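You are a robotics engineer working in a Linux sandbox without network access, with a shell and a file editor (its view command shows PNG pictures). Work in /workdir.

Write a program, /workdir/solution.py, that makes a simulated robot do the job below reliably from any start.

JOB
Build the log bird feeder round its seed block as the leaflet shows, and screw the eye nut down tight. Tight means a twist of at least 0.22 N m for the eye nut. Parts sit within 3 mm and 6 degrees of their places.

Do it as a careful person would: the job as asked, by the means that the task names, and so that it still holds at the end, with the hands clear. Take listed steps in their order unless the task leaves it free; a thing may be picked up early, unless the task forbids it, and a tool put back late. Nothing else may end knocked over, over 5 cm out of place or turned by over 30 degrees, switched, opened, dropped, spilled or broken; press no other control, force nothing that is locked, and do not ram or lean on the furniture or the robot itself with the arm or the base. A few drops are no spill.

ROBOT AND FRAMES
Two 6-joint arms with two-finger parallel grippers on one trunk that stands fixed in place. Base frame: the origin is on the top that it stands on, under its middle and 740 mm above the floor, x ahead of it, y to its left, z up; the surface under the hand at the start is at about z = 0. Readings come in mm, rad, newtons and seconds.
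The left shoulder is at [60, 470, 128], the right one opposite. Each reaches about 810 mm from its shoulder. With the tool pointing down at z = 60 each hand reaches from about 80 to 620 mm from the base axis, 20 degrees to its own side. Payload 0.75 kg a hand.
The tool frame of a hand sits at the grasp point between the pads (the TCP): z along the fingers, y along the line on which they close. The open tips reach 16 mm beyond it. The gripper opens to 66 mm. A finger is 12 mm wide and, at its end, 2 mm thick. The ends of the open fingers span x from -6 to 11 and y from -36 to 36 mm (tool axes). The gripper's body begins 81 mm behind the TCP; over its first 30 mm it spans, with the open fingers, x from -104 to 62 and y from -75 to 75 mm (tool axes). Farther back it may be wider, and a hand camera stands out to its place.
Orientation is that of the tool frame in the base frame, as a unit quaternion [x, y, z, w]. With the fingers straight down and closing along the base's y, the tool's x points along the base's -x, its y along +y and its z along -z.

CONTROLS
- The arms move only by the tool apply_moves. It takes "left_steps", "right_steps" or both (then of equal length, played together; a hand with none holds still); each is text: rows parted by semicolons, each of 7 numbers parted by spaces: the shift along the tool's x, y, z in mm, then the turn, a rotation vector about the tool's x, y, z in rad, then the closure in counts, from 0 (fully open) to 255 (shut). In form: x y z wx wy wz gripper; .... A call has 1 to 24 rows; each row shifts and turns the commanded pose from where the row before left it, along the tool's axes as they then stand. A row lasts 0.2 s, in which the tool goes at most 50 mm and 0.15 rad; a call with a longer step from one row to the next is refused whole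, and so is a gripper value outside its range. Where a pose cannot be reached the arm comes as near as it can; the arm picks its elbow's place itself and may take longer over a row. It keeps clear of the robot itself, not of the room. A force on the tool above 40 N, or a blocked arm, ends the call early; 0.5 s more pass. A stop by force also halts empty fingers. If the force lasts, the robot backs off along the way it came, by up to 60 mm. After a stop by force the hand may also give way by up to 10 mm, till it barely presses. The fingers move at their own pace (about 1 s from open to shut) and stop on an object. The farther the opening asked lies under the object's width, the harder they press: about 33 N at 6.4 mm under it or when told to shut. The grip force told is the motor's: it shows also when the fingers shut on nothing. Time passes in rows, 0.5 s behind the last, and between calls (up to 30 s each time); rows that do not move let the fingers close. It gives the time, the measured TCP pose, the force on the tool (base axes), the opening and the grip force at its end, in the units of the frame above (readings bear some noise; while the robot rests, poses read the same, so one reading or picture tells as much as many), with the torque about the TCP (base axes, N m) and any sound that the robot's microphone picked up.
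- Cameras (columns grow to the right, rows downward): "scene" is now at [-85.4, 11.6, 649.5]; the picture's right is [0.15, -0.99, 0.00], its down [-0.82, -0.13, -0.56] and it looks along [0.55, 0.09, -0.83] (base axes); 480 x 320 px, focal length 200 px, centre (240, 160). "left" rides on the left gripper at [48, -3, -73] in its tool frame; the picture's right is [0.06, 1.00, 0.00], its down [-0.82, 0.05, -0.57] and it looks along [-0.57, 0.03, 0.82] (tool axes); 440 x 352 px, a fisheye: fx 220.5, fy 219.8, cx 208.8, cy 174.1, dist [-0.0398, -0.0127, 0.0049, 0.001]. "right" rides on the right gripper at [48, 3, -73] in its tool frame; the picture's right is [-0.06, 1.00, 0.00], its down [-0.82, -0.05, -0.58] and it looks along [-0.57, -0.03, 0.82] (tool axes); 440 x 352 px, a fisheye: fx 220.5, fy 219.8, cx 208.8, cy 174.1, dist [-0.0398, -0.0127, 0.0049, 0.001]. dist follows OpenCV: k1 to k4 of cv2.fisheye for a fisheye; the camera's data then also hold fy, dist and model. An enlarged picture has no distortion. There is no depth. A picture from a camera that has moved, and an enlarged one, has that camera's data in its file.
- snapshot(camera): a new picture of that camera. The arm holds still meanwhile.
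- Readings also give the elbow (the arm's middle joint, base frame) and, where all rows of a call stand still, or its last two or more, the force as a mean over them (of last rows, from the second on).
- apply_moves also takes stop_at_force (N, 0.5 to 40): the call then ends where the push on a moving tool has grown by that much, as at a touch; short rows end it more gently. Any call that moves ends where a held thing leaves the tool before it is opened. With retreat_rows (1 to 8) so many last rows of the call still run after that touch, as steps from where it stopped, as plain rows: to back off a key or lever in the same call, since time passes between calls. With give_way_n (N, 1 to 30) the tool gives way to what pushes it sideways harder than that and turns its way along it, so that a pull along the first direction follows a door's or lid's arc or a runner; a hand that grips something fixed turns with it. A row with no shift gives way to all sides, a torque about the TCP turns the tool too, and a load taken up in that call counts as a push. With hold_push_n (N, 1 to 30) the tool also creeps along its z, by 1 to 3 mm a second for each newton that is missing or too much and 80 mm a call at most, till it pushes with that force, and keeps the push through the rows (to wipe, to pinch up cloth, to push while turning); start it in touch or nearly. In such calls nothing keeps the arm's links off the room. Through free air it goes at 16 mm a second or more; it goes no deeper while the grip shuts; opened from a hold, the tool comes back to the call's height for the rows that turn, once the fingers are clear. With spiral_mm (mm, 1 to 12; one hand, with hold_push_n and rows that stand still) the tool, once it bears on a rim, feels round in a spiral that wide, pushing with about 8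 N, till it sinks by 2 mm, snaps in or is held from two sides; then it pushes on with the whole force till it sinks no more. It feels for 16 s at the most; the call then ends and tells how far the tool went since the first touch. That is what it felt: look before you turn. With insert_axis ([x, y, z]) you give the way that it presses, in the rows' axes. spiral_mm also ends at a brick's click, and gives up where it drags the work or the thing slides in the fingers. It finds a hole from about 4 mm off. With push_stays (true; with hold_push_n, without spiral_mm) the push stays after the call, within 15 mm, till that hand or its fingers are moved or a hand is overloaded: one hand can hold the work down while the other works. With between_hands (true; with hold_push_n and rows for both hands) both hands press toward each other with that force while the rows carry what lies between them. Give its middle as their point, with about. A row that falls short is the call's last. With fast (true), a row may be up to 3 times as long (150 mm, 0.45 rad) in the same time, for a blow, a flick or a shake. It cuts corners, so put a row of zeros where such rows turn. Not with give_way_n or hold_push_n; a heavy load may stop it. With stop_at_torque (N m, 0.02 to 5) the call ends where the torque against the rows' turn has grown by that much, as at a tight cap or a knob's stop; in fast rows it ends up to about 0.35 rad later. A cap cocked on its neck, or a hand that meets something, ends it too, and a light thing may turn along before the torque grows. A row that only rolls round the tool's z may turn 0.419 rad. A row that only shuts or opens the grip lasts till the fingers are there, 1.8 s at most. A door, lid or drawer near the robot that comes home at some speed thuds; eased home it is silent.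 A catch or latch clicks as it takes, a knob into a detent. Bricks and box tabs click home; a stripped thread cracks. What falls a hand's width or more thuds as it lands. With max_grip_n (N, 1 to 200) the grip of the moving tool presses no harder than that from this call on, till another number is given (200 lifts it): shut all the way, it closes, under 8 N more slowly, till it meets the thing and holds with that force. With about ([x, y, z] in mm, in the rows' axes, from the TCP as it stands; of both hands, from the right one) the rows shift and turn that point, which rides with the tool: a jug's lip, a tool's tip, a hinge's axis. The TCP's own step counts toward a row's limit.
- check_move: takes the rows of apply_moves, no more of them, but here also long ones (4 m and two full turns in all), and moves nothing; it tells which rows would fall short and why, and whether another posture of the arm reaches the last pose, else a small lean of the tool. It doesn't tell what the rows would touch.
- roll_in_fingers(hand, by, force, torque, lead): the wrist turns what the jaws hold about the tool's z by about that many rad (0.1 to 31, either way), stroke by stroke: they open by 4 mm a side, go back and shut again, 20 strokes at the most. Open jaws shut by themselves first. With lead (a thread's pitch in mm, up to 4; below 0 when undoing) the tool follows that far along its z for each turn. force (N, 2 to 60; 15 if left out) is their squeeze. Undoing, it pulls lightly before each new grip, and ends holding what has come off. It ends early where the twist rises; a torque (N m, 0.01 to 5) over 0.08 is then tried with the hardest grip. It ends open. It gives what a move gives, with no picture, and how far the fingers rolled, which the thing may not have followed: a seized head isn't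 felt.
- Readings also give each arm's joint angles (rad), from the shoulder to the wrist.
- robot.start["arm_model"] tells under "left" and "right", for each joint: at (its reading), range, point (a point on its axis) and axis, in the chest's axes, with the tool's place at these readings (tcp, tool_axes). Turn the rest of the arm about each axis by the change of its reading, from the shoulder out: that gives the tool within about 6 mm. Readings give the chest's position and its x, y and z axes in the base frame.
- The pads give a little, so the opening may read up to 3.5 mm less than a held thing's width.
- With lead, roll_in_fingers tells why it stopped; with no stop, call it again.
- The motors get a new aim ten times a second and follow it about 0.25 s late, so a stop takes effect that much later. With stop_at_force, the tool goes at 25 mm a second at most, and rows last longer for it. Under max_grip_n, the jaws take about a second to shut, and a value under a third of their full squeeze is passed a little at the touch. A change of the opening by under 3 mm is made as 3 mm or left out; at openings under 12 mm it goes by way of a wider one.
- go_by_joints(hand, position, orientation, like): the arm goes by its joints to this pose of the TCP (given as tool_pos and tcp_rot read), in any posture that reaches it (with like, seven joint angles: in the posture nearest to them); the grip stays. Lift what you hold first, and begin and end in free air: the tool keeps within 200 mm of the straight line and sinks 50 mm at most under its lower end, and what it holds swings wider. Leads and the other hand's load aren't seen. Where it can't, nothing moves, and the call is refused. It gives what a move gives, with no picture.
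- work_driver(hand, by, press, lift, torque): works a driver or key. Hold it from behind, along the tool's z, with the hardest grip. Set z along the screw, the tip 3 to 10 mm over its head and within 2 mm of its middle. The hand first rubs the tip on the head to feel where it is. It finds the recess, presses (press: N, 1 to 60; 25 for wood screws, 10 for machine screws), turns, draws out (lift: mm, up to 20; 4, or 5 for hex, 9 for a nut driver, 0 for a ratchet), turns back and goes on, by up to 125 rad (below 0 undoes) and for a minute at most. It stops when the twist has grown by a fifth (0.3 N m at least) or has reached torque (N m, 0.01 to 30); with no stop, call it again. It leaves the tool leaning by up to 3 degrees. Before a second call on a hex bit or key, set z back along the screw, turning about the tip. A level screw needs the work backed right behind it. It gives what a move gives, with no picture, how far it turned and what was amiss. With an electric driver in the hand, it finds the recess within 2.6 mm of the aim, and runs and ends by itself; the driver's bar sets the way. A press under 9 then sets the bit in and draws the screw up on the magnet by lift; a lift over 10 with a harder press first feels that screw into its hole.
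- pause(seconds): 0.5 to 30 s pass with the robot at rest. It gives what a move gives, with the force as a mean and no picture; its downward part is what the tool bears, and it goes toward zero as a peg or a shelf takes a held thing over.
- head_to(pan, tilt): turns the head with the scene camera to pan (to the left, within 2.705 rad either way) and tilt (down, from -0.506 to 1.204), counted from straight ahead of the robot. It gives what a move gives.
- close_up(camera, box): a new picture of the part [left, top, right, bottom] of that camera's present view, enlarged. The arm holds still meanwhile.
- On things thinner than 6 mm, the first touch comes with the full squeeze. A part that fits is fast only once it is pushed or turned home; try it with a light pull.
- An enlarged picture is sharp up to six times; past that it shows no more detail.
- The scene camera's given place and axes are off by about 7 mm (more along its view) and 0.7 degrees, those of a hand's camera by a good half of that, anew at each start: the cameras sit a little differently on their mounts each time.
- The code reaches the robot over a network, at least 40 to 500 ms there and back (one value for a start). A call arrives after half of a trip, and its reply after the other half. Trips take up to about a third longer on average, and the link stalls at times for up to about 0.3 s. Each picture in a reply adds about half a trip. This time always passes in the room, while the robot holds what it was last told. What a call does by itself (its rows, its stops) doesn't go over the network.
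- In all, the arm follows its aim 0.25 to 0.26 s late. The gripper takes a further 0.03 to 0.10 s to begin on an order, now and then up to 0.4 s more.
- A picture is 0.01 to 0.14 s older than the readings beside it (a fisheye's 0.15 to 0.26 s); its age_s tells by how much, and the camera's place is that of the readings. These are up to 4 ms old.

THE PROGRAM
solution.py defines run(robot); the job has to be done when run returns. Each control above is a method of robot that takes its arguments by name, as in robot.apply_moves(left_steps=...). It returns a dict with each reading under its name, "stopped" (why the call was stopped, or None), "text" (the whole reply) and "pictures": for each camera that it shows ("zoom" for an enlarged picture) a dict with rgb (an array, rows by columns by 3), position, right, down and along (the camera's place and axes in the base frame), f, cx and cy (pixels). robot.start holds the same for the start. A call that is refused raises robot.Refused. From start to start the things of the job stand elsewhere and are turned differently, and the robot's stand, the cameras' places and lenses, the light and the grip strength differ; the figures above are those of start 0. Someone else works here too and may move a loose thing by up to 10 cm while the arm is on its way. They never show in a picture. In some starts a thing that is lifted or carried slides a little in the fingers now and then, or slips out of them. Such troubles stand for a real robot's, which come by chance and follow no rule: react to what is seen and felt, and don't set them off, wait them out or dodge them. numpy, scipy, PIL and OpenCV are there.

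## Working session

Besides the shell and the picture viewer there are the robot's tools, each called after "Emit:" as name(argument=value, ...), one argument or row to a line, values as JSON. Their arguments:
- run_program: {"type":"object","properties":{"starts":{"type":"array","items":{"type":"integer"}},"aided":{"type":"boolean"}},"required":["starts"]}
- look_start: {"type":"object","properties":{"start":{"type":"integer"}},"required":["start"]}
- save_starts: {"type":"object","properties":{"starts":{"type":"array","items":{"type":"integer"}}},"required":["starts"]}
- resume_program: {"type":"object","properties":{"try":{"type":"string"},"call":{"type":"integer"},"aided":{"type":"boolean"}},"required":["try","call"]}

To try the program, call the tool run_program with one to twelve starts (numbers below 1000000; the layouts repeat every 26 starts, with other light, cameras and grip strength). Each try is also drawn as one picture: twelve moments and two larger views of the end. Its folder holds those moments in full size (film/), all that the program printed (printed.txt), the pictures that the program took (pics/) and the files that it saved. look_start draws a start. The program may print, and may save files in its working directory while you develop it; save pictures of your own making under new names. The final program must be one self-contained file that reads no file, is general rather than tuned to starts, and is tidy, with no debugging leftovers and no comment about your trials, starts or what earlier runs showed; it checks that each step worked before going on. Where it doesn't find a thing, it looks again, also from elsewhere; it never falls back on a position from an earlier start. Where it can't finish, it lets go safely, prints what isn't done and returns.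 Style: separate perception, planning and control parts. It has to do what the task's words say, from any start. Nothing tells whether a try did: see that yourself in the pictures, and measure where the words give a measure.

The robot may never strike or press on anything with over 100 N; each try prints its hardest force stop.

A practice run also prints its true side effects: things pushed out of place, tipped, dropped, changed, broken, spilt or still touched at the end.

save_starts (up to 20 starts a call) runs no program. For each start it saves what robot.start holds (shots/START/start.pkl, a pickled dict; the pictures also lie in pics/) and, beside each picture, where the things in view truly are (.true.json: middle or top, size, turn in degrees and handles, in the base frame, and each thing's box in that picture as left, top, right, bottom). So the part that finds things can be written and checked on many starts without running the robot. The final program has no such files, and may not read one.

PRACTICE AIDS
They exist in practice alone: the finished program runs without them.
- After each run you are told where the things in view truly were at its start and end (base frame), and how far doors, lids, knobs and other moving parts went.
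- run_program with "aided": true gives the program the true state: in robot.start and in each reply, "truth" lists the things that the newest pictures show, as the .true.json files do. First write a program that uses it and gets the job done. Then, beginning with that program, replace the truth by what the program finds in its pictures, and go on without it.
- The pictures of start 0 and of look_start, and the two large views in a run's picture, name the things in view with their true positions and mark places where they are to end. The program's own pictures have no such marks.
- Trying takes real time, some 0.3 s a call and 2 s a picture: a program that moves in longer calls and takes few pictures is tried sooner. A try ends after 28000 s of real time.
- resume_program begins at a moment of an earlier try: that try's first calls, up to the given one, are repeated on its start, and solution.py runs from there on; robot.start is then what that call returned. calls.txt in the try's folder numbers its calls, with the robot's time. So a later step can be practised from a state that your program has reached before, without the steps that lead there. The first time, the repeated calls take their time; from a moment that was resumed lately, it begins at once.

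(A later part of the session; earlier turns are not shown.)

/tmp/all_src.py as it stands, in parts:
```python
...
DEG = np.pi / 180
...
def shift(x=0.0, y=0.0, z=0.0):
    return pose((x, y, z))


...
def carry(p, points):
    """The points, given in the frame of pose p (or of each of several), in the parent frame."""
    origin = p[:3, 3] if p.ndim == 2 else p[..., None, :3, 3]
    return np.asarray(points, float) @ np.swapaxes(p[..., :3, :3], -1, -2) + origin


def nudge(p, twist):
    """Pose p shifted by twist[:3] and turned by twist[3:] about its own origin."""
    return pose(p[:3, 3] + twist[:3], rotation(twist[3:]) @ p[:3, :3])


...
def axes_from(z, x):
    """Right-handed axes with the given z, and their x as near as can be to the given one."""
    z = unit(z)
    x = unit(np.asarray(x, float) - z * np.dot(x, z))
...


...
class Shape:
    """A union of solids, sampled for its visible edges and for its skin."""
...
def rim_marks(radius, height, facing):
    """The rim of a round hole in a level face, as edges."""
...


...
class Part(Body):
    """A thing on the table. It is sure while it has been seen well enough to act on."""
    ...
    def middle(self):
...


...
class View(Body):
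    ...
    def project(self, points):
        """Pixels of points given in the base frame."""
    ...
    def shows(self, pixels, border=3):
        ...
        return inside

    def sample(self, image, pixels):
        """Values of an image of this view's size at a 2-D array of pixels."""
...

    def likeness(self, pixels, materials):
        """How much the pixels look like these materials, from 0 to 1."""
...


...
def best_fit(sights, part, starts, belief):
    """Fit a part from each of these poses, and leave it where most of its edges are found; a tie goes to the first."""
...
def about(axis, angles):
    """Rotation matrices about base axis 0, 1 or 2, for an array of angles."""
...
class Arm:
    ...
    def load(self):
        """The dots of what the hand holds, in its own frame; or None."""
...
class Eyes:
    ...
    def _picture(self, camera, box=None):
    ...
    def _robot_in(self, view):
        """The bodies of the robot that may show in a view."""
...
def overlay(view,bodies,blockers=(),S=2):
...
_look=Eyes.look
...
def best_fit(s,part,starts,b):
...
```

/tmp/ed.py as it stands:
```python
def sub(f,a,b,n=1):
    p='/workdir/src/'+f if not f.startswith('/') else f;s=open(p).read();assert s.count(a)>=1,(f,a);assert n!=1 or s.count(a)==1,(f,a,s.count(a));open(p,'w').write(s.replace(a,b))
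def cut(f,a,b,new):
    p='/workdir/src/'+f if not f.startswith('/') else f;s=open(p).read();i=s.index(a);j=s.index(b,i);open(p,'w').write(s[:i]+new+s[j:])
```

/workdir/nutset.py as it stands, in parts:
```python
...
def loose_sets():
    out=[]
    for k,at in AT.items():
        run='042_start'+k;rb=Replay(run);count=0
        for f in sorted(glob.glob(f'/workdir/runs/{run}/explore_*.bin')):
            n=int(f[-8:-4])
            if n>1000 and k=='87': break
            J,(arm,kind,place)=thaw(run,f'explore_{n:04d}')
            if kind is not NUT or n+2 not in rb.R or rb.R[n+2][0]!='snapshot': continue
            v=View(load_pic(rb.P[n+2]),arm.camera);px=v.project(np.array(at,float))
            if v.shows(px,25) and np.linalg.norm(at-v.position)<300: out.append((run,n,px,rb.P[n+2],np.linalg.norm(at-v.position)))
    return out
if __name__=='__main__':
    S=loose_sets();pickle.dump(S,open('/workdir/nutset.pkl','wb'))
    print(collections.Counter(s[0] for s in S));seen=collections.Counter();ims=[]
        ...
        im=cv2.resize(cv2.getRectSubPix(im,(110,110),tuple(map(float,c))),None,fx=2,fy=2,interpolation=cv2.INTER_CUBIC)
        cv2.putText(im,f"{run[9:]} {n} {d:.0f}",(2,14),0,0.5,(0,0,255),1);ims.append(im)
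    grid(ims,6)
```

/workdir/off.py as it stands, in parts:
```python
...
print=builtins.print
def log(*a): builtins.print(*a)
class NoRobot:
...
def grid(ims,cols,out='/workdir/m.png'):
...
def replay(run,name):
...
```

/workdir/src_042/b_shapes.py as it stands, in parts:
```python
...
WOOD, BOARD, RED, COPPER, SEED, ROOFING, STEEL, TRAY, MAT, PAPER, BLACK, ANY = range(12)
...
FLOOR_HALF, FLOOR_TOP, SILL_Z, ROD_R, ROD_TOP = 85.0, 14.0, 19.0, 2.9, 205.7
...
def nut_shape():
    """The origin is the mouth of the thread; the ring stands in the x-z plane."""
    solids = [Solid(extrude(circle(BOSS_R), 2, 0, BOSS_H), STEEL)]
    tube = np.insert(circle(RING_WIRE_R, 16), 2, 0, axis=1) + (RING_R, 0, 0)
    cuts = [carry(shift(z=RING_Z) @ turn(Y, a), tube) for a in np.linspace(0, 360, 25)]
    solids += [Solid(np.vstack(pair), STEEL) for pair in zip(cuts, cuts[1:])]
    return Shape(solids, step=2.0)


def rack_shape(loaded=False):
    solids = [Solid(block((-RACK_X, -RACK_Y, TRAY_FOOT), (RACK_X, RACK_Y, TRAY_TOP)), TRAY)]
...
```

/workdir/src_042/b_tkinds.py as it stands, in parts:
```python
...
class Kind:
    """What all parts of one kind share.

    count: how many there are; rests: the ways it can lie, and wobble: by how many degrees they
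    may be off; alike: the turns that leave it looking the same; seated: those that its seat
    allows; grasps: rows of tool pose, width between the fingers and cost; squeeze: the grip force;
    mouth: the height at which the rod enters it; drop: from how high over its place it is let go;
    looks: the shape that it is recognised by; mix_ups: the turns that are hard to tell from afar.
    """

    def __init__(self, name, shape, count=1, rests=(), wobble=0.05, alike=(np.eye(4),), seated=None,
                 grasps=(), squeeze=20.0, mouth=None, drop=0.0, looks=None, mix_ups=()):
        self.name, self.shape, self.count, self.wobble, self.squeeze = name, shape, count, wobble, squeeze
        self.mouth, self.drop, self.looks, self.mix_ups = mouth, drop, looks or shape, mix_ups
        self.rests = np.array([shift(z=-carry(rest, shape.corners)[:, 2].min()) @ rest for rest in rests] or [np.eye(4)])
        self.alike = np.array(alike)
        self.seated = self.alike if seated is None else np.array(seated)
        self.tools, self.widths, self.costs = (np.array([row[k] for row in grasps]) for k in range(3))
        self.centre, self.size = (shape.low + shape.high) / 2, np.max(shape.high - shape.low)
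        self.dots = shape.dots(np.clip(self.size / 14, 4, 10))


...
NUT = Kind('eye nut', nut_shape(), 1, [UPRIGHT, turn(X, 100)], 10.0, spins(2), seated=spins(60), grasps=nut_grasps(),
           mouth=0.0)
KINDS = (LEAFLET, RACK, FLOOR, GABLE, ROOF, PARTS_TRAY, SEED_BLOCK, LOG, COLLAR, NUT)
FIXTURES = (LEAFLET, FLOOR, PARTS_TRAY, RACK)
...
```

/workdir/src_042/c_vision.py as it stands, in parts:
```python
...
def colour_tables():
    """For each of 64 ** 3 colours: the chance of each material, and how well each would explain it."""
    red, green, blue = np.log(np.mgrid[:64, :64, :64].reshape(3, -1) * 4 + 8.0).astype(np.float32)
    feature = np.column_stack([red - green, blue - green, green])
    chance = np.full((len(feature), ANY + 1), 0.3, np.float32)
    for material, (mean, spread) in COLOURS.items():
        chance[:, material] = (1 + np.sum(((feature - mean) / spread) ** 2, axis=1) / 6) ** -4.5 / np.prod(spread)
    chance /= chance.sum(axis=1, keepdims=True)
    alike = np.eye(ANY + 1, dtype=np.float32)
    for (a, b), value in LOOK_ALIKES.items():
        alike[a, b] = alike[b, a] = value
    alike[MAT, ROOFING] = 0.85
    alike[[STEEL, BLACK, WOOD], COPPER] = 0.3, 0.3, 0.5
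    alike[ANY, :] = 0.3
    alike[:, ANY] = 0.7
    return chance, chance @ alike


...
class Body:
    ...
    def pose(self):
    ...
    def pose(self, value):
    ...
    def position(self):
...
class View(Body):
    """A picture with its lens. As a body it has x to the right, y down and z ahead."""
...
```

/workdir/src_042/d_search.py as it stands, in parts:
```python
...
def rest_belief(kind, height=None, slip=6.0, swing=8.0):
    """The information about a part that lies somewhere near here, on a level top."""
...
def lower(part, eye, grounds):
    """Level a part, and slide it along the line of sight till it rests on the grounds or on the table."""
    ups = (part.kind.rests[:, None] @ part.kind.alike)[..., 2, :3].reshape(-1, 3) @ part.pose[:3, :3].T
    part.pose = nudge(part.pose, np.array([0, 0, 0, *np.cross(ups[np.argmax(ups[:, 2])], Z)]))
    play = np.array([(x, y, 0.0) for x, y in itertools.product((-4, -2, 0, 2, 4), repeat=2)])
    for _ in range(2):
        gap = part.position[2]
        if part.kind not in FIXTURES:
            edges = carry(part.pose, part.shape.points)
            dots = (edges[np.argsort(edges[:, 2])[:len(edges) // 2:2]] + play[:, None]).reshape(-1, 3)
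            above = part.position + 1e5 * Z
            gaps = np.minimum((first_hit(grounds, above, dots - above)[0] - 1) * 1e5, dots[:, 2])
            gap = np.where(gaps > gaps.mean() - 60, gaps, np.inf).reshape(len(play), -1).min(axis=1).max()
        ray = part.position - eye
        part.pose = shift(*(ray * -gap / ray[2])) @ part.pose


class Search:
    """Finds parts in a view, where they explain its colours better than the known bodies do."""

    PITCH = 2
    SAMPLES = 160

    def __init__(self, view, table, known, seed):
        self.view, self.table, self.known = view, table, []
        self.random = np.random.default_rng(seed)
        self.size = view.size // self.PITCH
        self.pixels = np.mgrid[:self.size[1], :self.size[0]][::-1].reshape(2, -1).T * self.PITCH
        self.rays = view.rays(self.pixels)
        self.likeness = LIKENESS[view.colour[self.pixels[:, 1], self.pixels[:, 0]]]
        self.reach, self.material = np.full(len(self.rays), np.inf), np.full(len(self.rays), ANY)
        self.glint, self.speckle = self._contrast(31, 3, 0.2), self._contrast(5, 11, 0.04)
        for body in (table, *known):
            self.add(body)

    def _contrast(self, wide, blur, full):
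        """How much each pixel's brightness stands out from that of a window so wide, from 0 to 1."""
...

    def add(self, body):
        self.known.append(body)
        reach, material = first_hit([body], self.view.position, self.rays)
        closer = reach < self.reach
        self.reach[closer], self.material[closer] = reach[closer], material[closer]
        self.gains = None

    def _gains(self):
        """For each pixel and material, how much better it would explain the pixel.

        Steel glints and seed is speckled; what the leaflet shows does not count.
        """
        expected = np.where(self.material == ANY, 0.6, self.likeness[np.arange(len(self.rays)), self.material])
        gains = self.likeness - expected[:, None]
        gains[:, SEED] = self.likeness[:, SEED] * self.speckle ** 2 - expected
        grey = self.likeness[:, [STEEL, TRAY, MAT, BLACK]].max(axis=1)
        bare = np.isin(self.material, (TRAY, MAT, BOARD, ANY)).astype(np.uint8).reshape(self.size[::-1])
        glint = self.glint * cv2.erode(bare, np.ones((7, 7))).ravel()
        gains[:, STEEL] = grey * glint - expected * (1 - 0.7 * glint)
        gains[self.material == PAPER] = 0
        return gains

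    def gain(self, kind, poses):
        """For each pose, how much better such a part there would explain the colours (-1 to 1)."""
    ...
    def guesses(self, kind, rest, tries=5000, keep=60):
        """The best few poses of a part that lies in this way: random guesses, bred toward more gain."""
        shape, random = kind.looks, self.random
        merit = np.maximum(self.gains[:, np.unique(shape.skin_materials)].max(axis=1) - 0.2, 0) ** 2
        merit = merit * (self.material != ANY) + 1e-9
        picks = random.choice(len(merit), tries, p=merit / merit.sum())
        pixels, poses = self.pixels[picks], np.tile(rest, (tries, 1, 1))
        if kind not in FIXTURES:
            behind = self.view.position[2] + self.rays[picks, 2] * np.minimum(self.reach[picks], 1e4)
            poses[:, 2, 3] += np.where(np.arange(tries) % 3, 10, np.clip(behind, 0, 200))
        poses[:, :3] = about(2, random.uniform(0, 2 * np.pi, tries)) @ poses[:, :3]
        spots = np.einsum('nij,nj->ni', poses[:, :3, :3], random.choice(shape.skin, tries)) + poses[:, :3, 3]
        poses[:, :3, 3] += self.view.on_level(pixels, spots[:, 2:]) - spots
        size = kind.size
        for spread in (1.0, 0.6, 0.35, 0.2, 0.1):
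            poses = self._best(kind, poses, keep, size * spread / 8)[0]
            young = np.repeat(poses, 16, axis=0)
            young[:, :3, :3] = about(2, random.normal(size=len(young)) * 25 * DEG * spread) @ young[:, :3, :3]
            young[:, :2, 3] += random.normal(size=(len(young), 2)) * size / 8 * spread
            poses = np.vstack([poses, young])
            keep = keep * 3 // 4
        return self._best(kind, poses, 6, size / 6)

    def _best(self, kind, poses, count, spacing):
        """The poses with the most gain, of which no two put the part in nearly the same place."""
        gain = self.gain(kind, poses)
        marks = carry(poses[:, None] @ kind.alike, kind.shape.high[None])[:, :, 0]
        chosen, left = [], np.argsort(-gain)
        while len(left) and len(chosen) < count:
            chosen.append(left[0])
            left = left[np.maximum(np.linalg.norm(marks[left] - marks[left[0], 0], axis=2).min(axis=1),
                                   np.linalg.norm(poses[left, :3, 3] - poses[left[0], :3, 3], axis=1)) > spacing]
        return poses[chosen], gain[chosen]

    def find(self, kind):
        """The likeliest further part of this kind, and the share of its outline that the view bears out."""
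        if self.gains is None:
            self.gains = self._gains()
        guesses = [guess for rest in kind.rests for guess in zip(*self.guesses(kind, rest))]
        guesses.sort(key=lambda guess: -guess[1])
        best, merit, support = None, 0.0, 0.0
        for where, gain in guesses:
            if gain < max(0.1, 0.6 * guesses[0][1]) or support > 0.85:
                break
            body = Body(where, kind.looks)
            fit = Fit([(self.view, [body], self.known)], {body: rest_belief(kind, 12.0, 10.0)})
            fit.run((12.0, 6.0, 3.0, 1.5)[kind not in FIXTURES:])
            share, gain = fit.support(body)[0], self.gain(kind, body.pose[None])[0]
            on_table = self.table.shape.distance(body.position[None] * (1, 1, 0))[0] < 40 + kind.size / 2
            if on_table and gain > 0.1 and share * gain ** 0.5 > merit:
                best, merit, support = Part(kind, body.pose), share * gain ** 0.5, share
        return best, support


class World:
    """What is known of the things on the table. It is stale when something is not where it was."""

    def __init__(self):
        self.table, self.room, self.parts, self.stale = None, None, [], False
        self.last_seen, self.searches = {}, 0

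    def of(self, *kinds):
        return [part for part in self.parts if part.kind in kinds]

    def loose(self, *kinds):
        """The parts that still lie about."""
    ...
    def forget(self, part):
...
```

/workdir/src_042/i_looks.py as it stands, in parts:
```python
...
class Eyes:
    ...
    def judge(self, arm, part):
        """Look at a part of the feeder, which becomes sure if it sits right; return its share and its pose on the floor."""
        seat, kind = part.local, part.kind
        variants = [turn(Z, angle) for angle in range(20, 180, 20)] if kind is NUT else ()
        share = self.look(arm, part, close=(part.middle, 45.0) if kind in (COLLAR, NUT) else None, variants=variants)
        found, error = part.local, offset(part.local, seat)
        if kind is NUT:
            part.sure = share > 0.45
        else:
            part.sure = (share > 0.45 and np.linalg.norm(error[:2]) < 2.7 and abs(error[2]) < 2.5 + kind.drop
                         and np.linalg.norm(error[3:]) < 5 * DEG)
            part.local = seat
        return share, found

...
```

```bash
cd /workdir && python3 - <<'E'
import sys;sys.path.insert(0,'/tmp')
from ed import *
f='d_search.py'
sub(f,'''        self.glint, self.speckle = self._contrast(31, 3, 0.2), self._contrast(5, 11, 0.04)
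''','''        self.glint, self.speckle, self.warmth = self._contrast(31, 3, 0.2), self._contrast(5, 11, 0.04), self._warmth()
''')
sub(f,'''    def add(self, body):
''','''    def _warmth(self):
        """How much redder each pixel is than the ground round it, from 0 to 1. Only narrow things count."""
        scale = self.view.focal[0] / (1.2 * self.view.position[2])
        colour = cv2.GaussianBlur(self.view.rgb, (0, 0), max(0.7 * scale, 0.8))[self.pixels[:, 1], self.pixels[:, 0]] + 8
        redness = np.log(colour[:, 0] / colour[:, 1]).reshape(self.size[::-1])
        disc = cv2.getStructuringElement(cv2.MORPH_ELLIPSE, (int(26 * scale / self.PITCH) | 1,) * 2)
        return np.clip(cv2.morphologyEx(redness, cv2.MORPH_TOPHAT, disc).ravel() / 0.06 - 0.3, 0, 1)

    def _bare(self, *materials):
        """Whether each pixel lies well inside a patch of these materials."""
        inside = np.isin(self.material, materials).astype(np.uint8).reshape(self.size[::-1])
        return cv2.erode(inside, np.ones((7, 7))).ravel()

    def add(self, body):
''')
cut(f,"        bare = np.isin(self.material, (TRAY","        gains[self.material == PAPER]",'''        glint = grey * self.glint * self._bare(TRAY, MAT, BOARD, ANY)
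        steel = np.where(self._bare(TRAY, MAT), 1 - (1 - self.warmth) * (1 - 0.4 * glint), glint)
        gains[:, STEEL] = steel - expected * (1 - steel) * 0.6
''')
sub(f,"Steel glints and seed is speckled;","Steel glints and mirrors the warm room, and seed is speckled;")
sub(f,'''        poses[:, :3] = about(2, random.uniform(0, 2 * np.pi, tries)) @ poses[:, :3]
        spots''','''        poses = self._stirred(kind, poses, kind.lean, 360.0, 0.0)
        spots''')
cut(f,"            young = np.repeat(poses, 16, axis=0)","            keep = keep * 3",'''            young = self._stirred(kind, np.repeat(poses, 16, axis=0), kind.lean * spread / 2, 25 * spread, size / 8 * spread)
            poses = np.vstack([poses, young])
''')
sub(f,'''    def _best(self''','''    def _stirred(self, kind, poses, lean, swing, slip):
        """The poses, each tilted and turned about the part's middle by about so many degrees, and slid by about so many mm."""
        noise = self.random.normal(size=(5, len(poses))) * np.array([lean * DEG, lean * DEG, swing * DEG, slip, slip])[:, None]
        middles = carry(poses, kind.centre[None])[:, 0]
        middles[:, :2] += noise[3:].T
        poses[:, :3, :3] = about(2, noise[2]) @ about(1, noise[1]) @ about(0, noise[0]) @ poses[:, :3, :3]
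        poses[:, :3, 3] = middles - poses[:, :3, :3] @ kind.centre
        return poses

    def _best(self''')
sub(f,'''    ups = (part.kind.rests[:, None] @ part.kind.alike)[..., 2, :3].reshape(-1, 3) @ part.pose[:3, :3].T
    part.pose = nudge(part.pose, np.array([0, 0, 0, *np.cross(ups[np.argmax(ups[:, 2])], Z)]))
''','''    ups = (part.kind.rests[:, None] @ part.kind.alike)[..., 2, :3].reshape(-1, 3) @ part.pose[:3, :3].T
    if not part.kind.lean:
        part.pose = nudge(part.pose, np.array([0, 0, 0, *np.cross(ups[np.argmax(ups[:, 2])], Z)]))
''')
f='b_tkinds.py'
sub(f,"looks=None, mix_ups=()):","looks=None, mix_ups=(), lean=0.0):")
sub(f,"self.mouth, self.drop, self.looks, self.mix_ups = mouth, drop, looks or shape, mix_ups","self.mouth, self.drop, self.looks, self.mix_ups, self.lean = mouth, drop, looks or shape, mix_ups, lean")
sub(f,"the turns that are hard to tell from afar.\n","the turns that are hard to tell from afar;\n    lean: by how many degrees it may lean where it lies across an edge or a peg.\n")
sub(f,"           mouth=0.0)\nKINDS","           mouth=0.0, lean=30.0)\nKINDS")
f='b_shapes.py'
sub(f,"    return Shape(solids, step=2.0)\n\n\ndef rack","    return Shape(solids, rim_marks(ROD_R, 0, -1), step=2.0)\n\n\ndef rack")
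f='c_vision.py'
sub(f,'''    alike[ANY, :] = 0.3
''','''    alike[[TRAY, MAT, BLACK, BOARD, WOOD, ANY], STEEL] = 0.6, 0.4, 0.7, 0.4, 0.3, 0.5
    alike[ANY, :STEEL] = alike[ANY, STEEL + 1:] = 0.3
''')
E
cat > t37.py <<'E'
"""nut search on the saved whole views"""
from off import *
S=pickle.load(open('/workdir/nutset.pkl','rb'));seen=collections.Counter();ims=[]
N=int(sys.argv[1]) if len(sys.argv)>1 else 6
for run,n,c,p,d in S:
    seen[run]+=1
    if seen[run]>N: continue
    J,(arm,kind,place)=replay(run,f'explore_{n:04d}');w=J.world
    for q in w.loose(NUT): w.forget(q)
    try: _look(J.eyes,arm)
    except Exception as e: print(e);J.rig.robot.n=n+1
    view=View(J.eyes._picture(arm.side),arm.camera);t0=time.time()
    s=Search(view,w.table,[*w.parts,*J.eyes._robot_in(view)],1);part,sup=s.find(NUT)
    print(run[9:],n,'%.1fs'%(time.time()-t0),'%.2f'%sup,part and (part.middle,'axis',(part.pose[:3,2]*100).round(),'ring',(part.pose[:3,1]*100*np.sign(part.pose[:3,1]@(.3,.2,1))).round(),'gain %.2f'%s.gain(NUT,part.pose[None])[0]),flush=True)
    im=overlay(view,[part],[],3) if part else cv2.resize(cv2.imread(p),None,fx=3,fy=3)
    ims.append(cv2.getRectSubPix(im,(270,270),tuple(map(float,3*c))));cv2.putText(ims[-1],f"{run[9:]} {n}",(2,14),0,0.5,(0,0,255),1)
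grid(ims,6)
E
python3 t37.py 6 | sed -E 's/array//g; s/ +/ /g'
```

```text
name '_look' is not defined
80 523 1.1s 0.73 (([635.4, 376.7, 19.5]), 'axis', ([-41., -89., -22.]), 'ring', ([ -6., -21., 98.]), 'gain 0.94')
name '_look' is not defined
89 744 1.1s 0.57 (([614.6, 412.3, 23.1]), 'axis', ([ 90., 39., -20.]), 'ring', ([15., 17., 97.]), 'gain 0.84')
name '_look' is not defined
89 756 1.2s 0.67 (([615.9, 410.9, 19.9]), 'axis', ([ 85., 50., -15.]), 'ring', ([12., 9., 99.]), 'gain 0.88')
name '_look' is not defined
95 506 1.2s 0.53 (([562.5, 411.1, 20.6]), 'axis', ([37., 18., 91.]), 'ring', ([-45., 89., 1.]), 'gain 0.66')
name '_look' is not defined
85 811 1.3s 0.62 (([ 536.2, -164.4, 31.6]), 'axis', ([ 1., 98., 17.]), 'ring', ([-14., -17., 98.]), 'gain 0.92')
name '_look' is not defined
85 822 1.2s 0.65 (([537.9, 307.2, 23.6]), 'axis', ([ 37., 82., -43.]), 'ring', ([ 87., -15., 47.]), 'gain 0.79')
name '_look' is not defined
85 826 1.3s 0.55 (([363.6, 149.2, 26.7]), 'axis', ([56., 39., 73.]), 'ring', ([-78., -5., 62.]), 'gain 0.89')
name '_look' is not defined
85 846 1.2s 0.54 (([360.3, 124.8, 29.7]), 'axis', ([52., 60., 60.]), 'ring', ([-30., -53., 79.]), 'gain 0.93')
name '_look' is not defined
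85 861 1.1s 0.90 (([531.5, 296.5, 32.4]), 'axis', ([ -0., -3., 100.]), 'ring', ([100., -2., 0.]), 'gain 0.77')
name '_look' is not defined
85 880 1.1s 0.47 (([360.8, 146. , 24.7]), 'axis', ([79., 45., 42.]), 'ring', ([-32., -27., 91.]), 'gain 0.99')
name '_look' is not defined
101 750 1.1s 0.58 (([609.6, 382.2, 16. ]), 'axis', ([-95., 19., -24.]), 'ring', ([-24., 6., 97.]), 'gain 0.95')
name '_look' is not defined
101 766 1.0s 0.46 (([625.5, 378.9, 14.1]), 'axis', ([ 42., -28., -86.]), 'ring', ([80., 56., 21.]), 'gain 0.94')
name '_look' is not defined
86 592 1.2s 0.52 (([593.1, 393. , 18.1]), 'axis', ([ 13., -62., 77.]), 'ring', ([25., 77., 58.]), 'gain 0.87')
name '_look' is not defined
86 610 1.1s 0.47 (([586. , 381.9, 31.6]), 'axis', ([ 37., -29., -88.]), 'ring', ([91., -8., 41.]), 'gain 0.88')
name '_look' is not defined
86 621 1.3s 0.52 (([591.6, 394.5, 32.1]), 'axis', ([-46., 39., 80.]), 'ring', ([ 22., -82., 53.]), 'gain 0.71')
name '_look' is not defined
86 626 1.2s 0.70 (([599. , 381.4, 18.7]), 'axis', ([ 70., -71., -12.]), 'ring', ([16., -2., 99.]), 'gain 0.79')
name '_look' is not defined
87 571 1.2s 0.60 (([592.1, 287. , 11.9]), 'axis', ([ 73., -41., -55.]), 'ring', ([64., 12., 76.]), 'gain 0.94')
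name '_look' is not defined
87 582 1.2s 0.50 (([585.4, 286.6, 24.7]), 'axis', ([-33., 43., 84.]), 'ring', ([ 80., -35., 49.]), 'gain 0.92')
name '_look' is not defined
87 586 1.3s 0.49 (([584.5, 286.6, 21.7]), 'axis', ([-44., 53., 72.]), 'ring', ([ 57., 79., -23.]), 'gain 0.84')
name '_look' is not defined
87 643 1.2s 0.49 (([583.7, 285. , 23.7]), 'axis', ([-59., -5., 80.]), 'ring', ([80., 6., 60.]), 'gain 0.92')
name '_look' is not defined
87 647 1.1s 0.50 (([590.4, 289.7, 5.7]), 'axis', ([ 71., -54., -46.]), 'ring', ([56., 4., 83.]), 'gain 0.93')
name '_look' is not defined
87 656 1.1s 0.62 (([593. , 282.9, 7.3]), 'axis', ([-35., 8., 93.]), 'ring', ([ 89., -28., 36.]), 'gain 0.95')
name '_look' is not defined
91 695 1.2s 0.80 (([ 572. , -337.9, 24.7]), 'axis', ([ 1., 99., 14.]), 'ring', ([ 17., -14., 97.]), 'gain 0.76')
name '_look' is not defined
91 709 1.2s 0.39 (([597.1, -72.6, 31.5]), 'axis', ([-40., -10., 91.]), 'ring', ([90., 16., 41.]), 'gain 0.88')
name '_look' is not defined
91 719 0.9s 0.00 None
name '_look' is not defined
91 727 1.1s 0.70 (([595.3, 373.6, 33.4]), 'axis', ([-45., 25., 86.]), 'ring', ([89., 15., 43.]), 'gain 0.80')
name '_look' is not defined
91 732 1.1s 0.54 (([597.3, 385. , 18.6]), 'axis', ([ 61., 23., -76.]), 'ring', ([ 79., -17., 58.]), 'gain 0.90')
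name '_look' is not defined
91 785 1.1s 0.54 (([589.5, 393.7, 18.1]), 'axis', ([-42., -31., 85.]), 'ring', ([ 86., -43., 27.]), 'gain 0.97')
```

View /workdir/m.png

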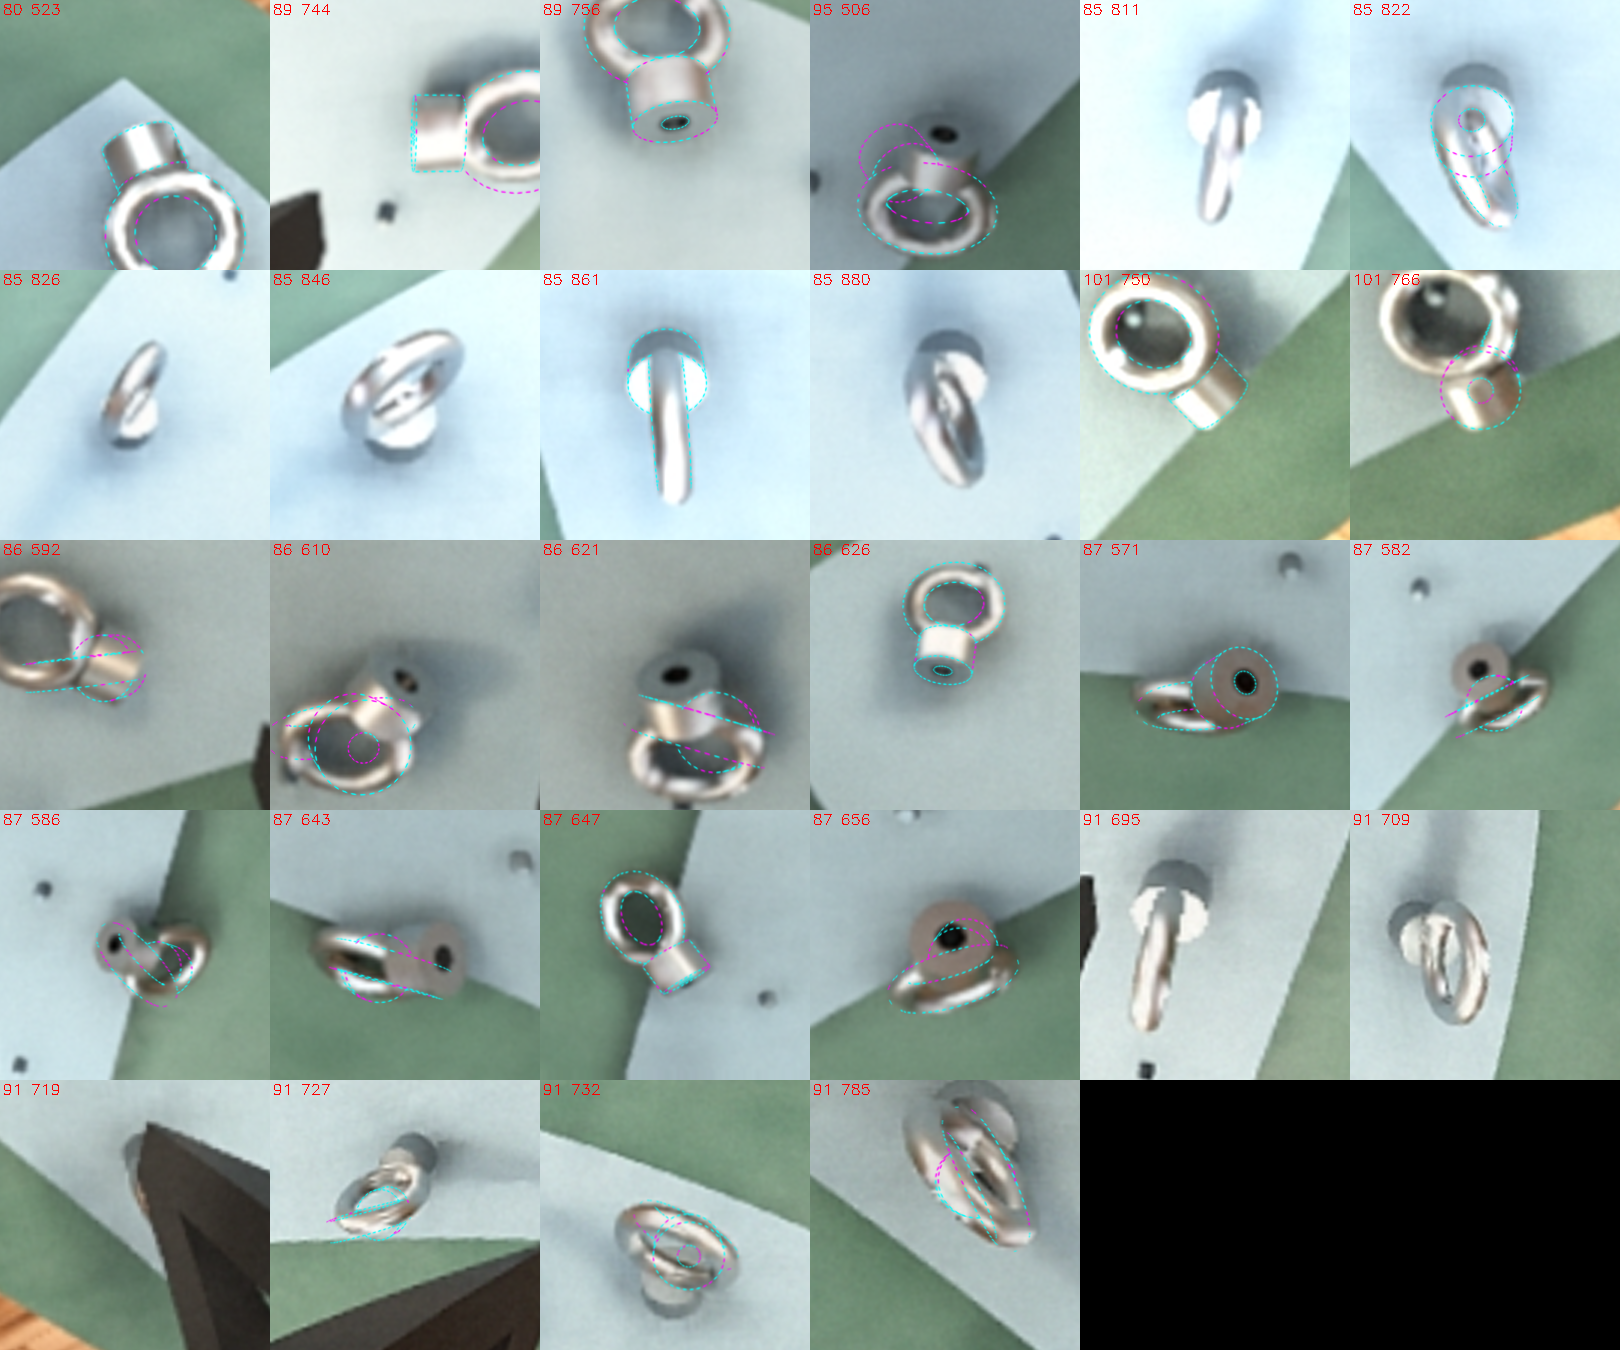

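```bash
cd /workdir && cp src_042/d_search.py src_042/b_tkinds.py src/ && python3 - <<'E'
import sys;sys.path.insert(0,'/tmp')
from ed import *
f='d_search.py'
cut(f,"        grey = self.likeness[:, [STEEL","        gains[self.material == PAPER]","")
sub(f,"        self.glint, self.speckle = self._contrast(31, 3, 0.2), self._contrast(5, 11, 0.04)\n","        self.speckle = self._contrast(5, 11, 0.04)\n")
sub(f,"Steel glints and seed is speckled;","Seed is speckled;")
sub(f,'''    part.pose = nudge(part.pose, np.array([0, 0, 0, *np.cross(ups[np.argmax(ups[:, 2])], Z)]))
''','''    if part.kind is not NUT:
        part.pose = nudge(part.pose, np.array([0, 0, 0, *np.cross(ups[np.argmax(ups[:, 2])], Z)]))
''')
sub(f,'''Level a part, and slide it along the line of sight till it rests on the grounds or on the table."""''','''Level a part (but for the nut), and slide it along the line of sight till it rests on the grounds or on the table."""''')
cut(f,'''    def _best(self''','''    def find(self''','''    def _best(self, kind, poses, count, spacing):
        gain = self.gain(kind, poses)
        chosen = distinct(kind, poses, gain, count, spacing)
        return poses[chosen], gain[chosen]

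    def _steel(self):
        """A picture of how much each pixel looks like steel on bare ground: it glints, and it mirrors the warm room."""
        scale = self.view.focal[0] / (1.2 * self.view.position[2])
        colour = cv2.GaussianBlur(self.view.rgb, (0, 0), max(0.5 * scale, 0.8))[self.pixels[:, 1], self.pixels[:, 0]] + 8
        redness = np.log(colour[:, 0] / colour[:, 1]).reshape(self.size[::-1])
        disc = cv2.getStructuringElement(cv2.MORPH_ELLIPSE, (int(26 * scale / self.PITCH) | 1,) * 2)
        warmth = np.clip(cv2.morphologyEx(redness, cv2.MORPH_TOPHAT, disc) / 0.06 - 0.3, 0, 1)
        grey = self.likeness[:, [STEEL, TRAY, MAT, BLACK]].max(axis=1)
        glint = (grey * self._contrast(int(26 * scale) | 1, 1, 0.25)).reshape(warmth.shape)
        plain, bare = (cv2.erode(np.isin(self.material, materials).astype(np.uint8).reshape(warmth.shape), np.ones((7, 7)))
                       for materials in ((TRAY, MAT), (TRAY, MAT, BOARD)))
        return np.where(plain, 1 - (1 - warmth) * (1 - 0.4 * glint), glint * bare).astype(np.float32)

    def _find_nut(self):
        """The nut, which may lean in any way: at the largest spot of steel, in the turn whose edges suit best."""
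        view, steel = self.view, self._steel()

        def sampled(points):
            pixels = view.project(points)
            return view.sample(steel, pixels / self.PITCH) * view.shows(pixels)

        points = np.moveaxis(np.mgrid[240:800:2, -700:700:2, 20:21][..., 0], 0, -1)
        distance = np.linalg.norm(points - view.position, axis=-1)
        areas = sampled(points) ** 2 * (view.position[2] - 20) / distance * (distance < view.focal[0] / 0.5)
        spot = points.reshape(-1, 3)[np.argmax(cv2.GaussianBlur(areas, (0, 0), 5))]
        frame = pose(spot, axes_from(spot - view.position, X))
        poses, covered = NUT_OUTLINES.match(lambda cells: sampled(carry(frame, cells)) - 0.3)
        if covered.max() < 60:
            return None, 0.0
        poses = frame @ poses
        gaps = carry(poses, NUT.dots)[..., 2].min(axis=1) - 8
        poses[:, :3, 3] -= np.outer(gaps / frame[2, 2], frame[:3, 2])
        resting = (poses[:, 2, :3] @ (NUT.rests[:, None] @ NUT.alike)[..., 2, :3].reshape(-1, 3).T).max(axis=1) > 0.95
        picks = [*distinct(NUT, poses, covered * resting, 8, 9.0), *distinct(NUT, poses, covered * ~resting, 14, 9.0)]
        nut = Part(NUT, frame)
        share = best_fit([(view, [nut], self.known)], nut, poses[picks], rest_belief(NUT, 6.0, 10.0))[0]
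        self.dbg=covered.max(),steel
        return nut, share

''')
sub(f,'''        if self.gains is None:
''','''        if kind is NUT:
            return self._find_nut()
        if self.gains is None:
''')
sub(f,'''class Search:''','''def distinct(kind, poses, scores, count, spacing):
    """Indices of the poses with the best scores, of which no two put the part in nearly the same place."""
    marks = carry(poses[:, None] @ kind.alike, kind.shape.high[None])[:, :, 0]
    chosen, left = [], np.argsort(-scores)
    while len(left) and len(chosen) < count:
        chosen.append(left[0])
        left = left[np.maximum(np.linalg.norm(marks[left] - marks[left[0], 0], axis=2).min(axis=1),
                               np.linalg.norm(poses[left, :3, 3] - poses[left[0], :3, 3], axis=1)) > spacing]
    return chosen


class Silhouettes:
    """The cells of a grid that a small part covers, seen along z, in thousands of turns about its middle."""

    CELL, SIDE, PLAY = 1.6, 32, 7

    def __init__(self, kind):
        self.turns = np.tile(np.eye(4), (6000, 1, 1))
        self.turns[:, :3, :3] = Rotation.from_quat(np.random.default_rng(0).normal(size=(6000, 4))).as_matrix()
        self.turns = self.turns @ shift(*-kind.centre)
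        cells = (carry(self.turns, kind.shape.skin)[..., :2] / self.CELL + self.SIDE / 2).astype(int)
        self.masks = np.zeros((6000, self.SIDE ** 2), np.float32)
        np.put_along_axis(self.masks, cells @ (self.SIDE, 1), self.CELL ** 2, axis=1)

    def match(self, worth):
        """For each turn, the pose in which the part covers the most worth (a function of points), and that sum."""
        half = self.SIDE // 2 + self.PLAY
        patch = worth((np.moveaxis(np.mgrid[-half:half, -half:half, 0:1][..., 0], 0, -1) + (0.5, 0.5, 0)) * self.CELL)
        windows = np.lib.stride_tricks.sliding_window_view(patch, (self.SIDE, self.SIDE))
        sums = self.masks @ windows.reshape(-1, self.SIDE ** 2).T
        poses = self.turns.copy()
        poses[:, :2, 3] += (np.column_stack(np.unravel_index(sums.argmax(axis=1), windows.shape[:2])) - self.PLAY) * self.CELL
        return poses, sums.max(axis=1)


NUT_OUTLINES = Silhouettes(NUT)


class Search:''')
E
sed -i "s/try: _look(J.eyes,arm)/try: J.eyes.look(arm)/; s/'gain %.2f'%s.gain(NUT,part.pose\[None\])\[0\]/'cov %d'%s.dbg[0]/" t37.py; sed -i 's/^def log(\*a): builtins.print(\*a)/def log(*a):\n    if not QUIET: builtins.print(*a)\nQUIET=os.environ.get("QUIET")/' off.py;  QUIET=1 python3 t37.py 6 | sed -E 's/array//g; s/ +/ /g'
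```

```text
80 523 0.9s 0.73 (([635.9, 377.4, 19.3]), 'axis', ([-42., -89., -19.]), 'ring', ([ -5., -18., 98.]), 'cov 470')
89 744 0.9s 0.54 (([614.3, 411.2, 21.2]), 'axis', ([ 88., 46., -16.]), 'ring', ([13., 10., 99.]), 'cov 408')
89 756 0.9s 0.67 (([613.9, 410. , 19.8]), 'axis', ([ 86., 49., -16.]), 'ring', ([ 5., 22., 97.]), 'cov 384')
95 506 0.9s 0.51 (([565.8, 409.9, 18.5]), 'axis', ([ 39., -89., -22.]), 'ring', ([ 10., -20., 97.]), 'cov 321')
85 811 0.9s 0.39 (([558.7, 158.8, 28.5]), 'axis', ([ 36., -1., -93.]), 'ring', ([93., 1., 36.]), 'cov 298')
85 822 1.0s 0.68 (([531.1, 297.9, 31.4]), 'axis', ([ 2., 7., 100.]), 'ring', ([100., 1., -2.]), 'cov 267')
85 826 0.9s 0.45 (([354.9, 139. , 29.5]), 'axis', ([-46., 89., -3.]), 'ring', ([89., 46., 6.]), 'cov 481')
85 846 1.0s 0.66 (([531.8, 296.8, 30.9]), 'axis', ([ 1., -2., 100.]), 'ring', ([100., -1., -1.]), 'cov 280')
85 861 1.0s 0.89 (([531.2, 297.9, 33.1]), 'axis', ([ 0., 8., 100.]), 'ring', ([100., -3., 0.]), 'cov 241')
85 880 1.0s 0.59 (([529.6, 296.6, 30.7]), 'axis', ([-10., 1., 100.]), 'ring', ([99., -9., 10.]), 'cov 259')
101 750 1.0s 0.53 (([608.9, 383.7, 21.2]), 'axis', ([-87., -0., -49.]), 'ring', ([-49., 5., 87.]), 'cov 464')
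101 766 1.0s 0.52 (([604.9, 386.1, 24.9]), 'axis', ([-79., -7., -60.]), 'ring', ([-60., -6., 80.]), 'cov 504')
86 592 1.0s 0.61 (([597.1, 382. , 17.9]), 'axis', ([ 67., -72., -18.]), 'ring', ([ 15., -11., 98.]), 'cov 426')
86 610 1.0s 0.46 (([598.3, 381. , 17. ]), 'axis', ([ 68., -72., -14.]), 'ring', ([19., -2., 98.]), 'cov 348')
86 621 1.0s 0.49 (([593.7, 390.4, 31.2]), 'axis', ([-59., 53., 61.]), 'ring', ([ 56., -27., 78.]), 'cov 313')
86 626 1.0s 0.70 (([596.3, 382.6, 22. ]), 'axis', ([ 70., -70., -15.]), 'ring', ([24., 3., 97.]), 'cov 337')
87 571 1.0s 0.67 (([585.8, 286.1, 17.1]), 'axis', ([ 67., -46., -58.]), 'ring', ([ 58., -15., 80.]), 'cov 315')
87 582 1.0s 0.65 (([587. , 290.8, 18.6]), 'axis', ([ 69., -41., -59.]), 'ring', ([65., 1., 76.]), 'cov 368')
87 586 1.0s 0.55 (([589.7, 288.2, 17.2]), 'axis', ([ 72., -49., -49.]), 'ring', ([ 42., -26., 87.]), 'cov 378')
87 643 1.0s 0.53 (([586.2, 284.2, 17.6]), 'axis', ([ 68., -48., -55.]), 'ring', ([ 56., -13., 82.]), 'cov 341')
87 647 1.0s 0.54 (([589.9, 285.9, 16.1]), 'axis', ([ 68., -51., -53.]), 'ring', ([62., 2., 79.]), 'cov 445')
87 656 1.0s 0.67 (([587.6, 287.5, 15.9]), 'axis', ([ 69., -46., -55.]), 'ring', ([64., 3., 77.]), 'cov 332')
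91 695 1.0s 0.50 (([582.6, 383.1, 30.8]), 'axis', ([ -1., -0., 100.]), 'ring', ([100., -5., 1.]), 'cov 204')
91 709 1.0s 0.70 (([583.3, 384.2, 31.9]), 'axis', ([ 2., -3., 100.]), 'ring', ([100., -1., -2.]), 'cov 264')
91 719 0.2s 0.00 None
91 727 1.1s 0.67 (([583.8, 382.5, 31.6]), 'axis', ([ 5., -1., 100.]), 'ring', ([100., 3., -5.]), 'cov 299')
91 732 1.1s 0.71 (([583.9, 384.2, 30.8]), 'axis', ([ 1., 1., 100.]), 'ring', ([100., 1., -1.]), 'cov 255')
91 785 1.0s 0.67 (([583.6, 384. , 31.3]), 'axis', ([ 1., 1., 100.]), 'ring', ([100., -3., -1.]), 'cov 324')
```

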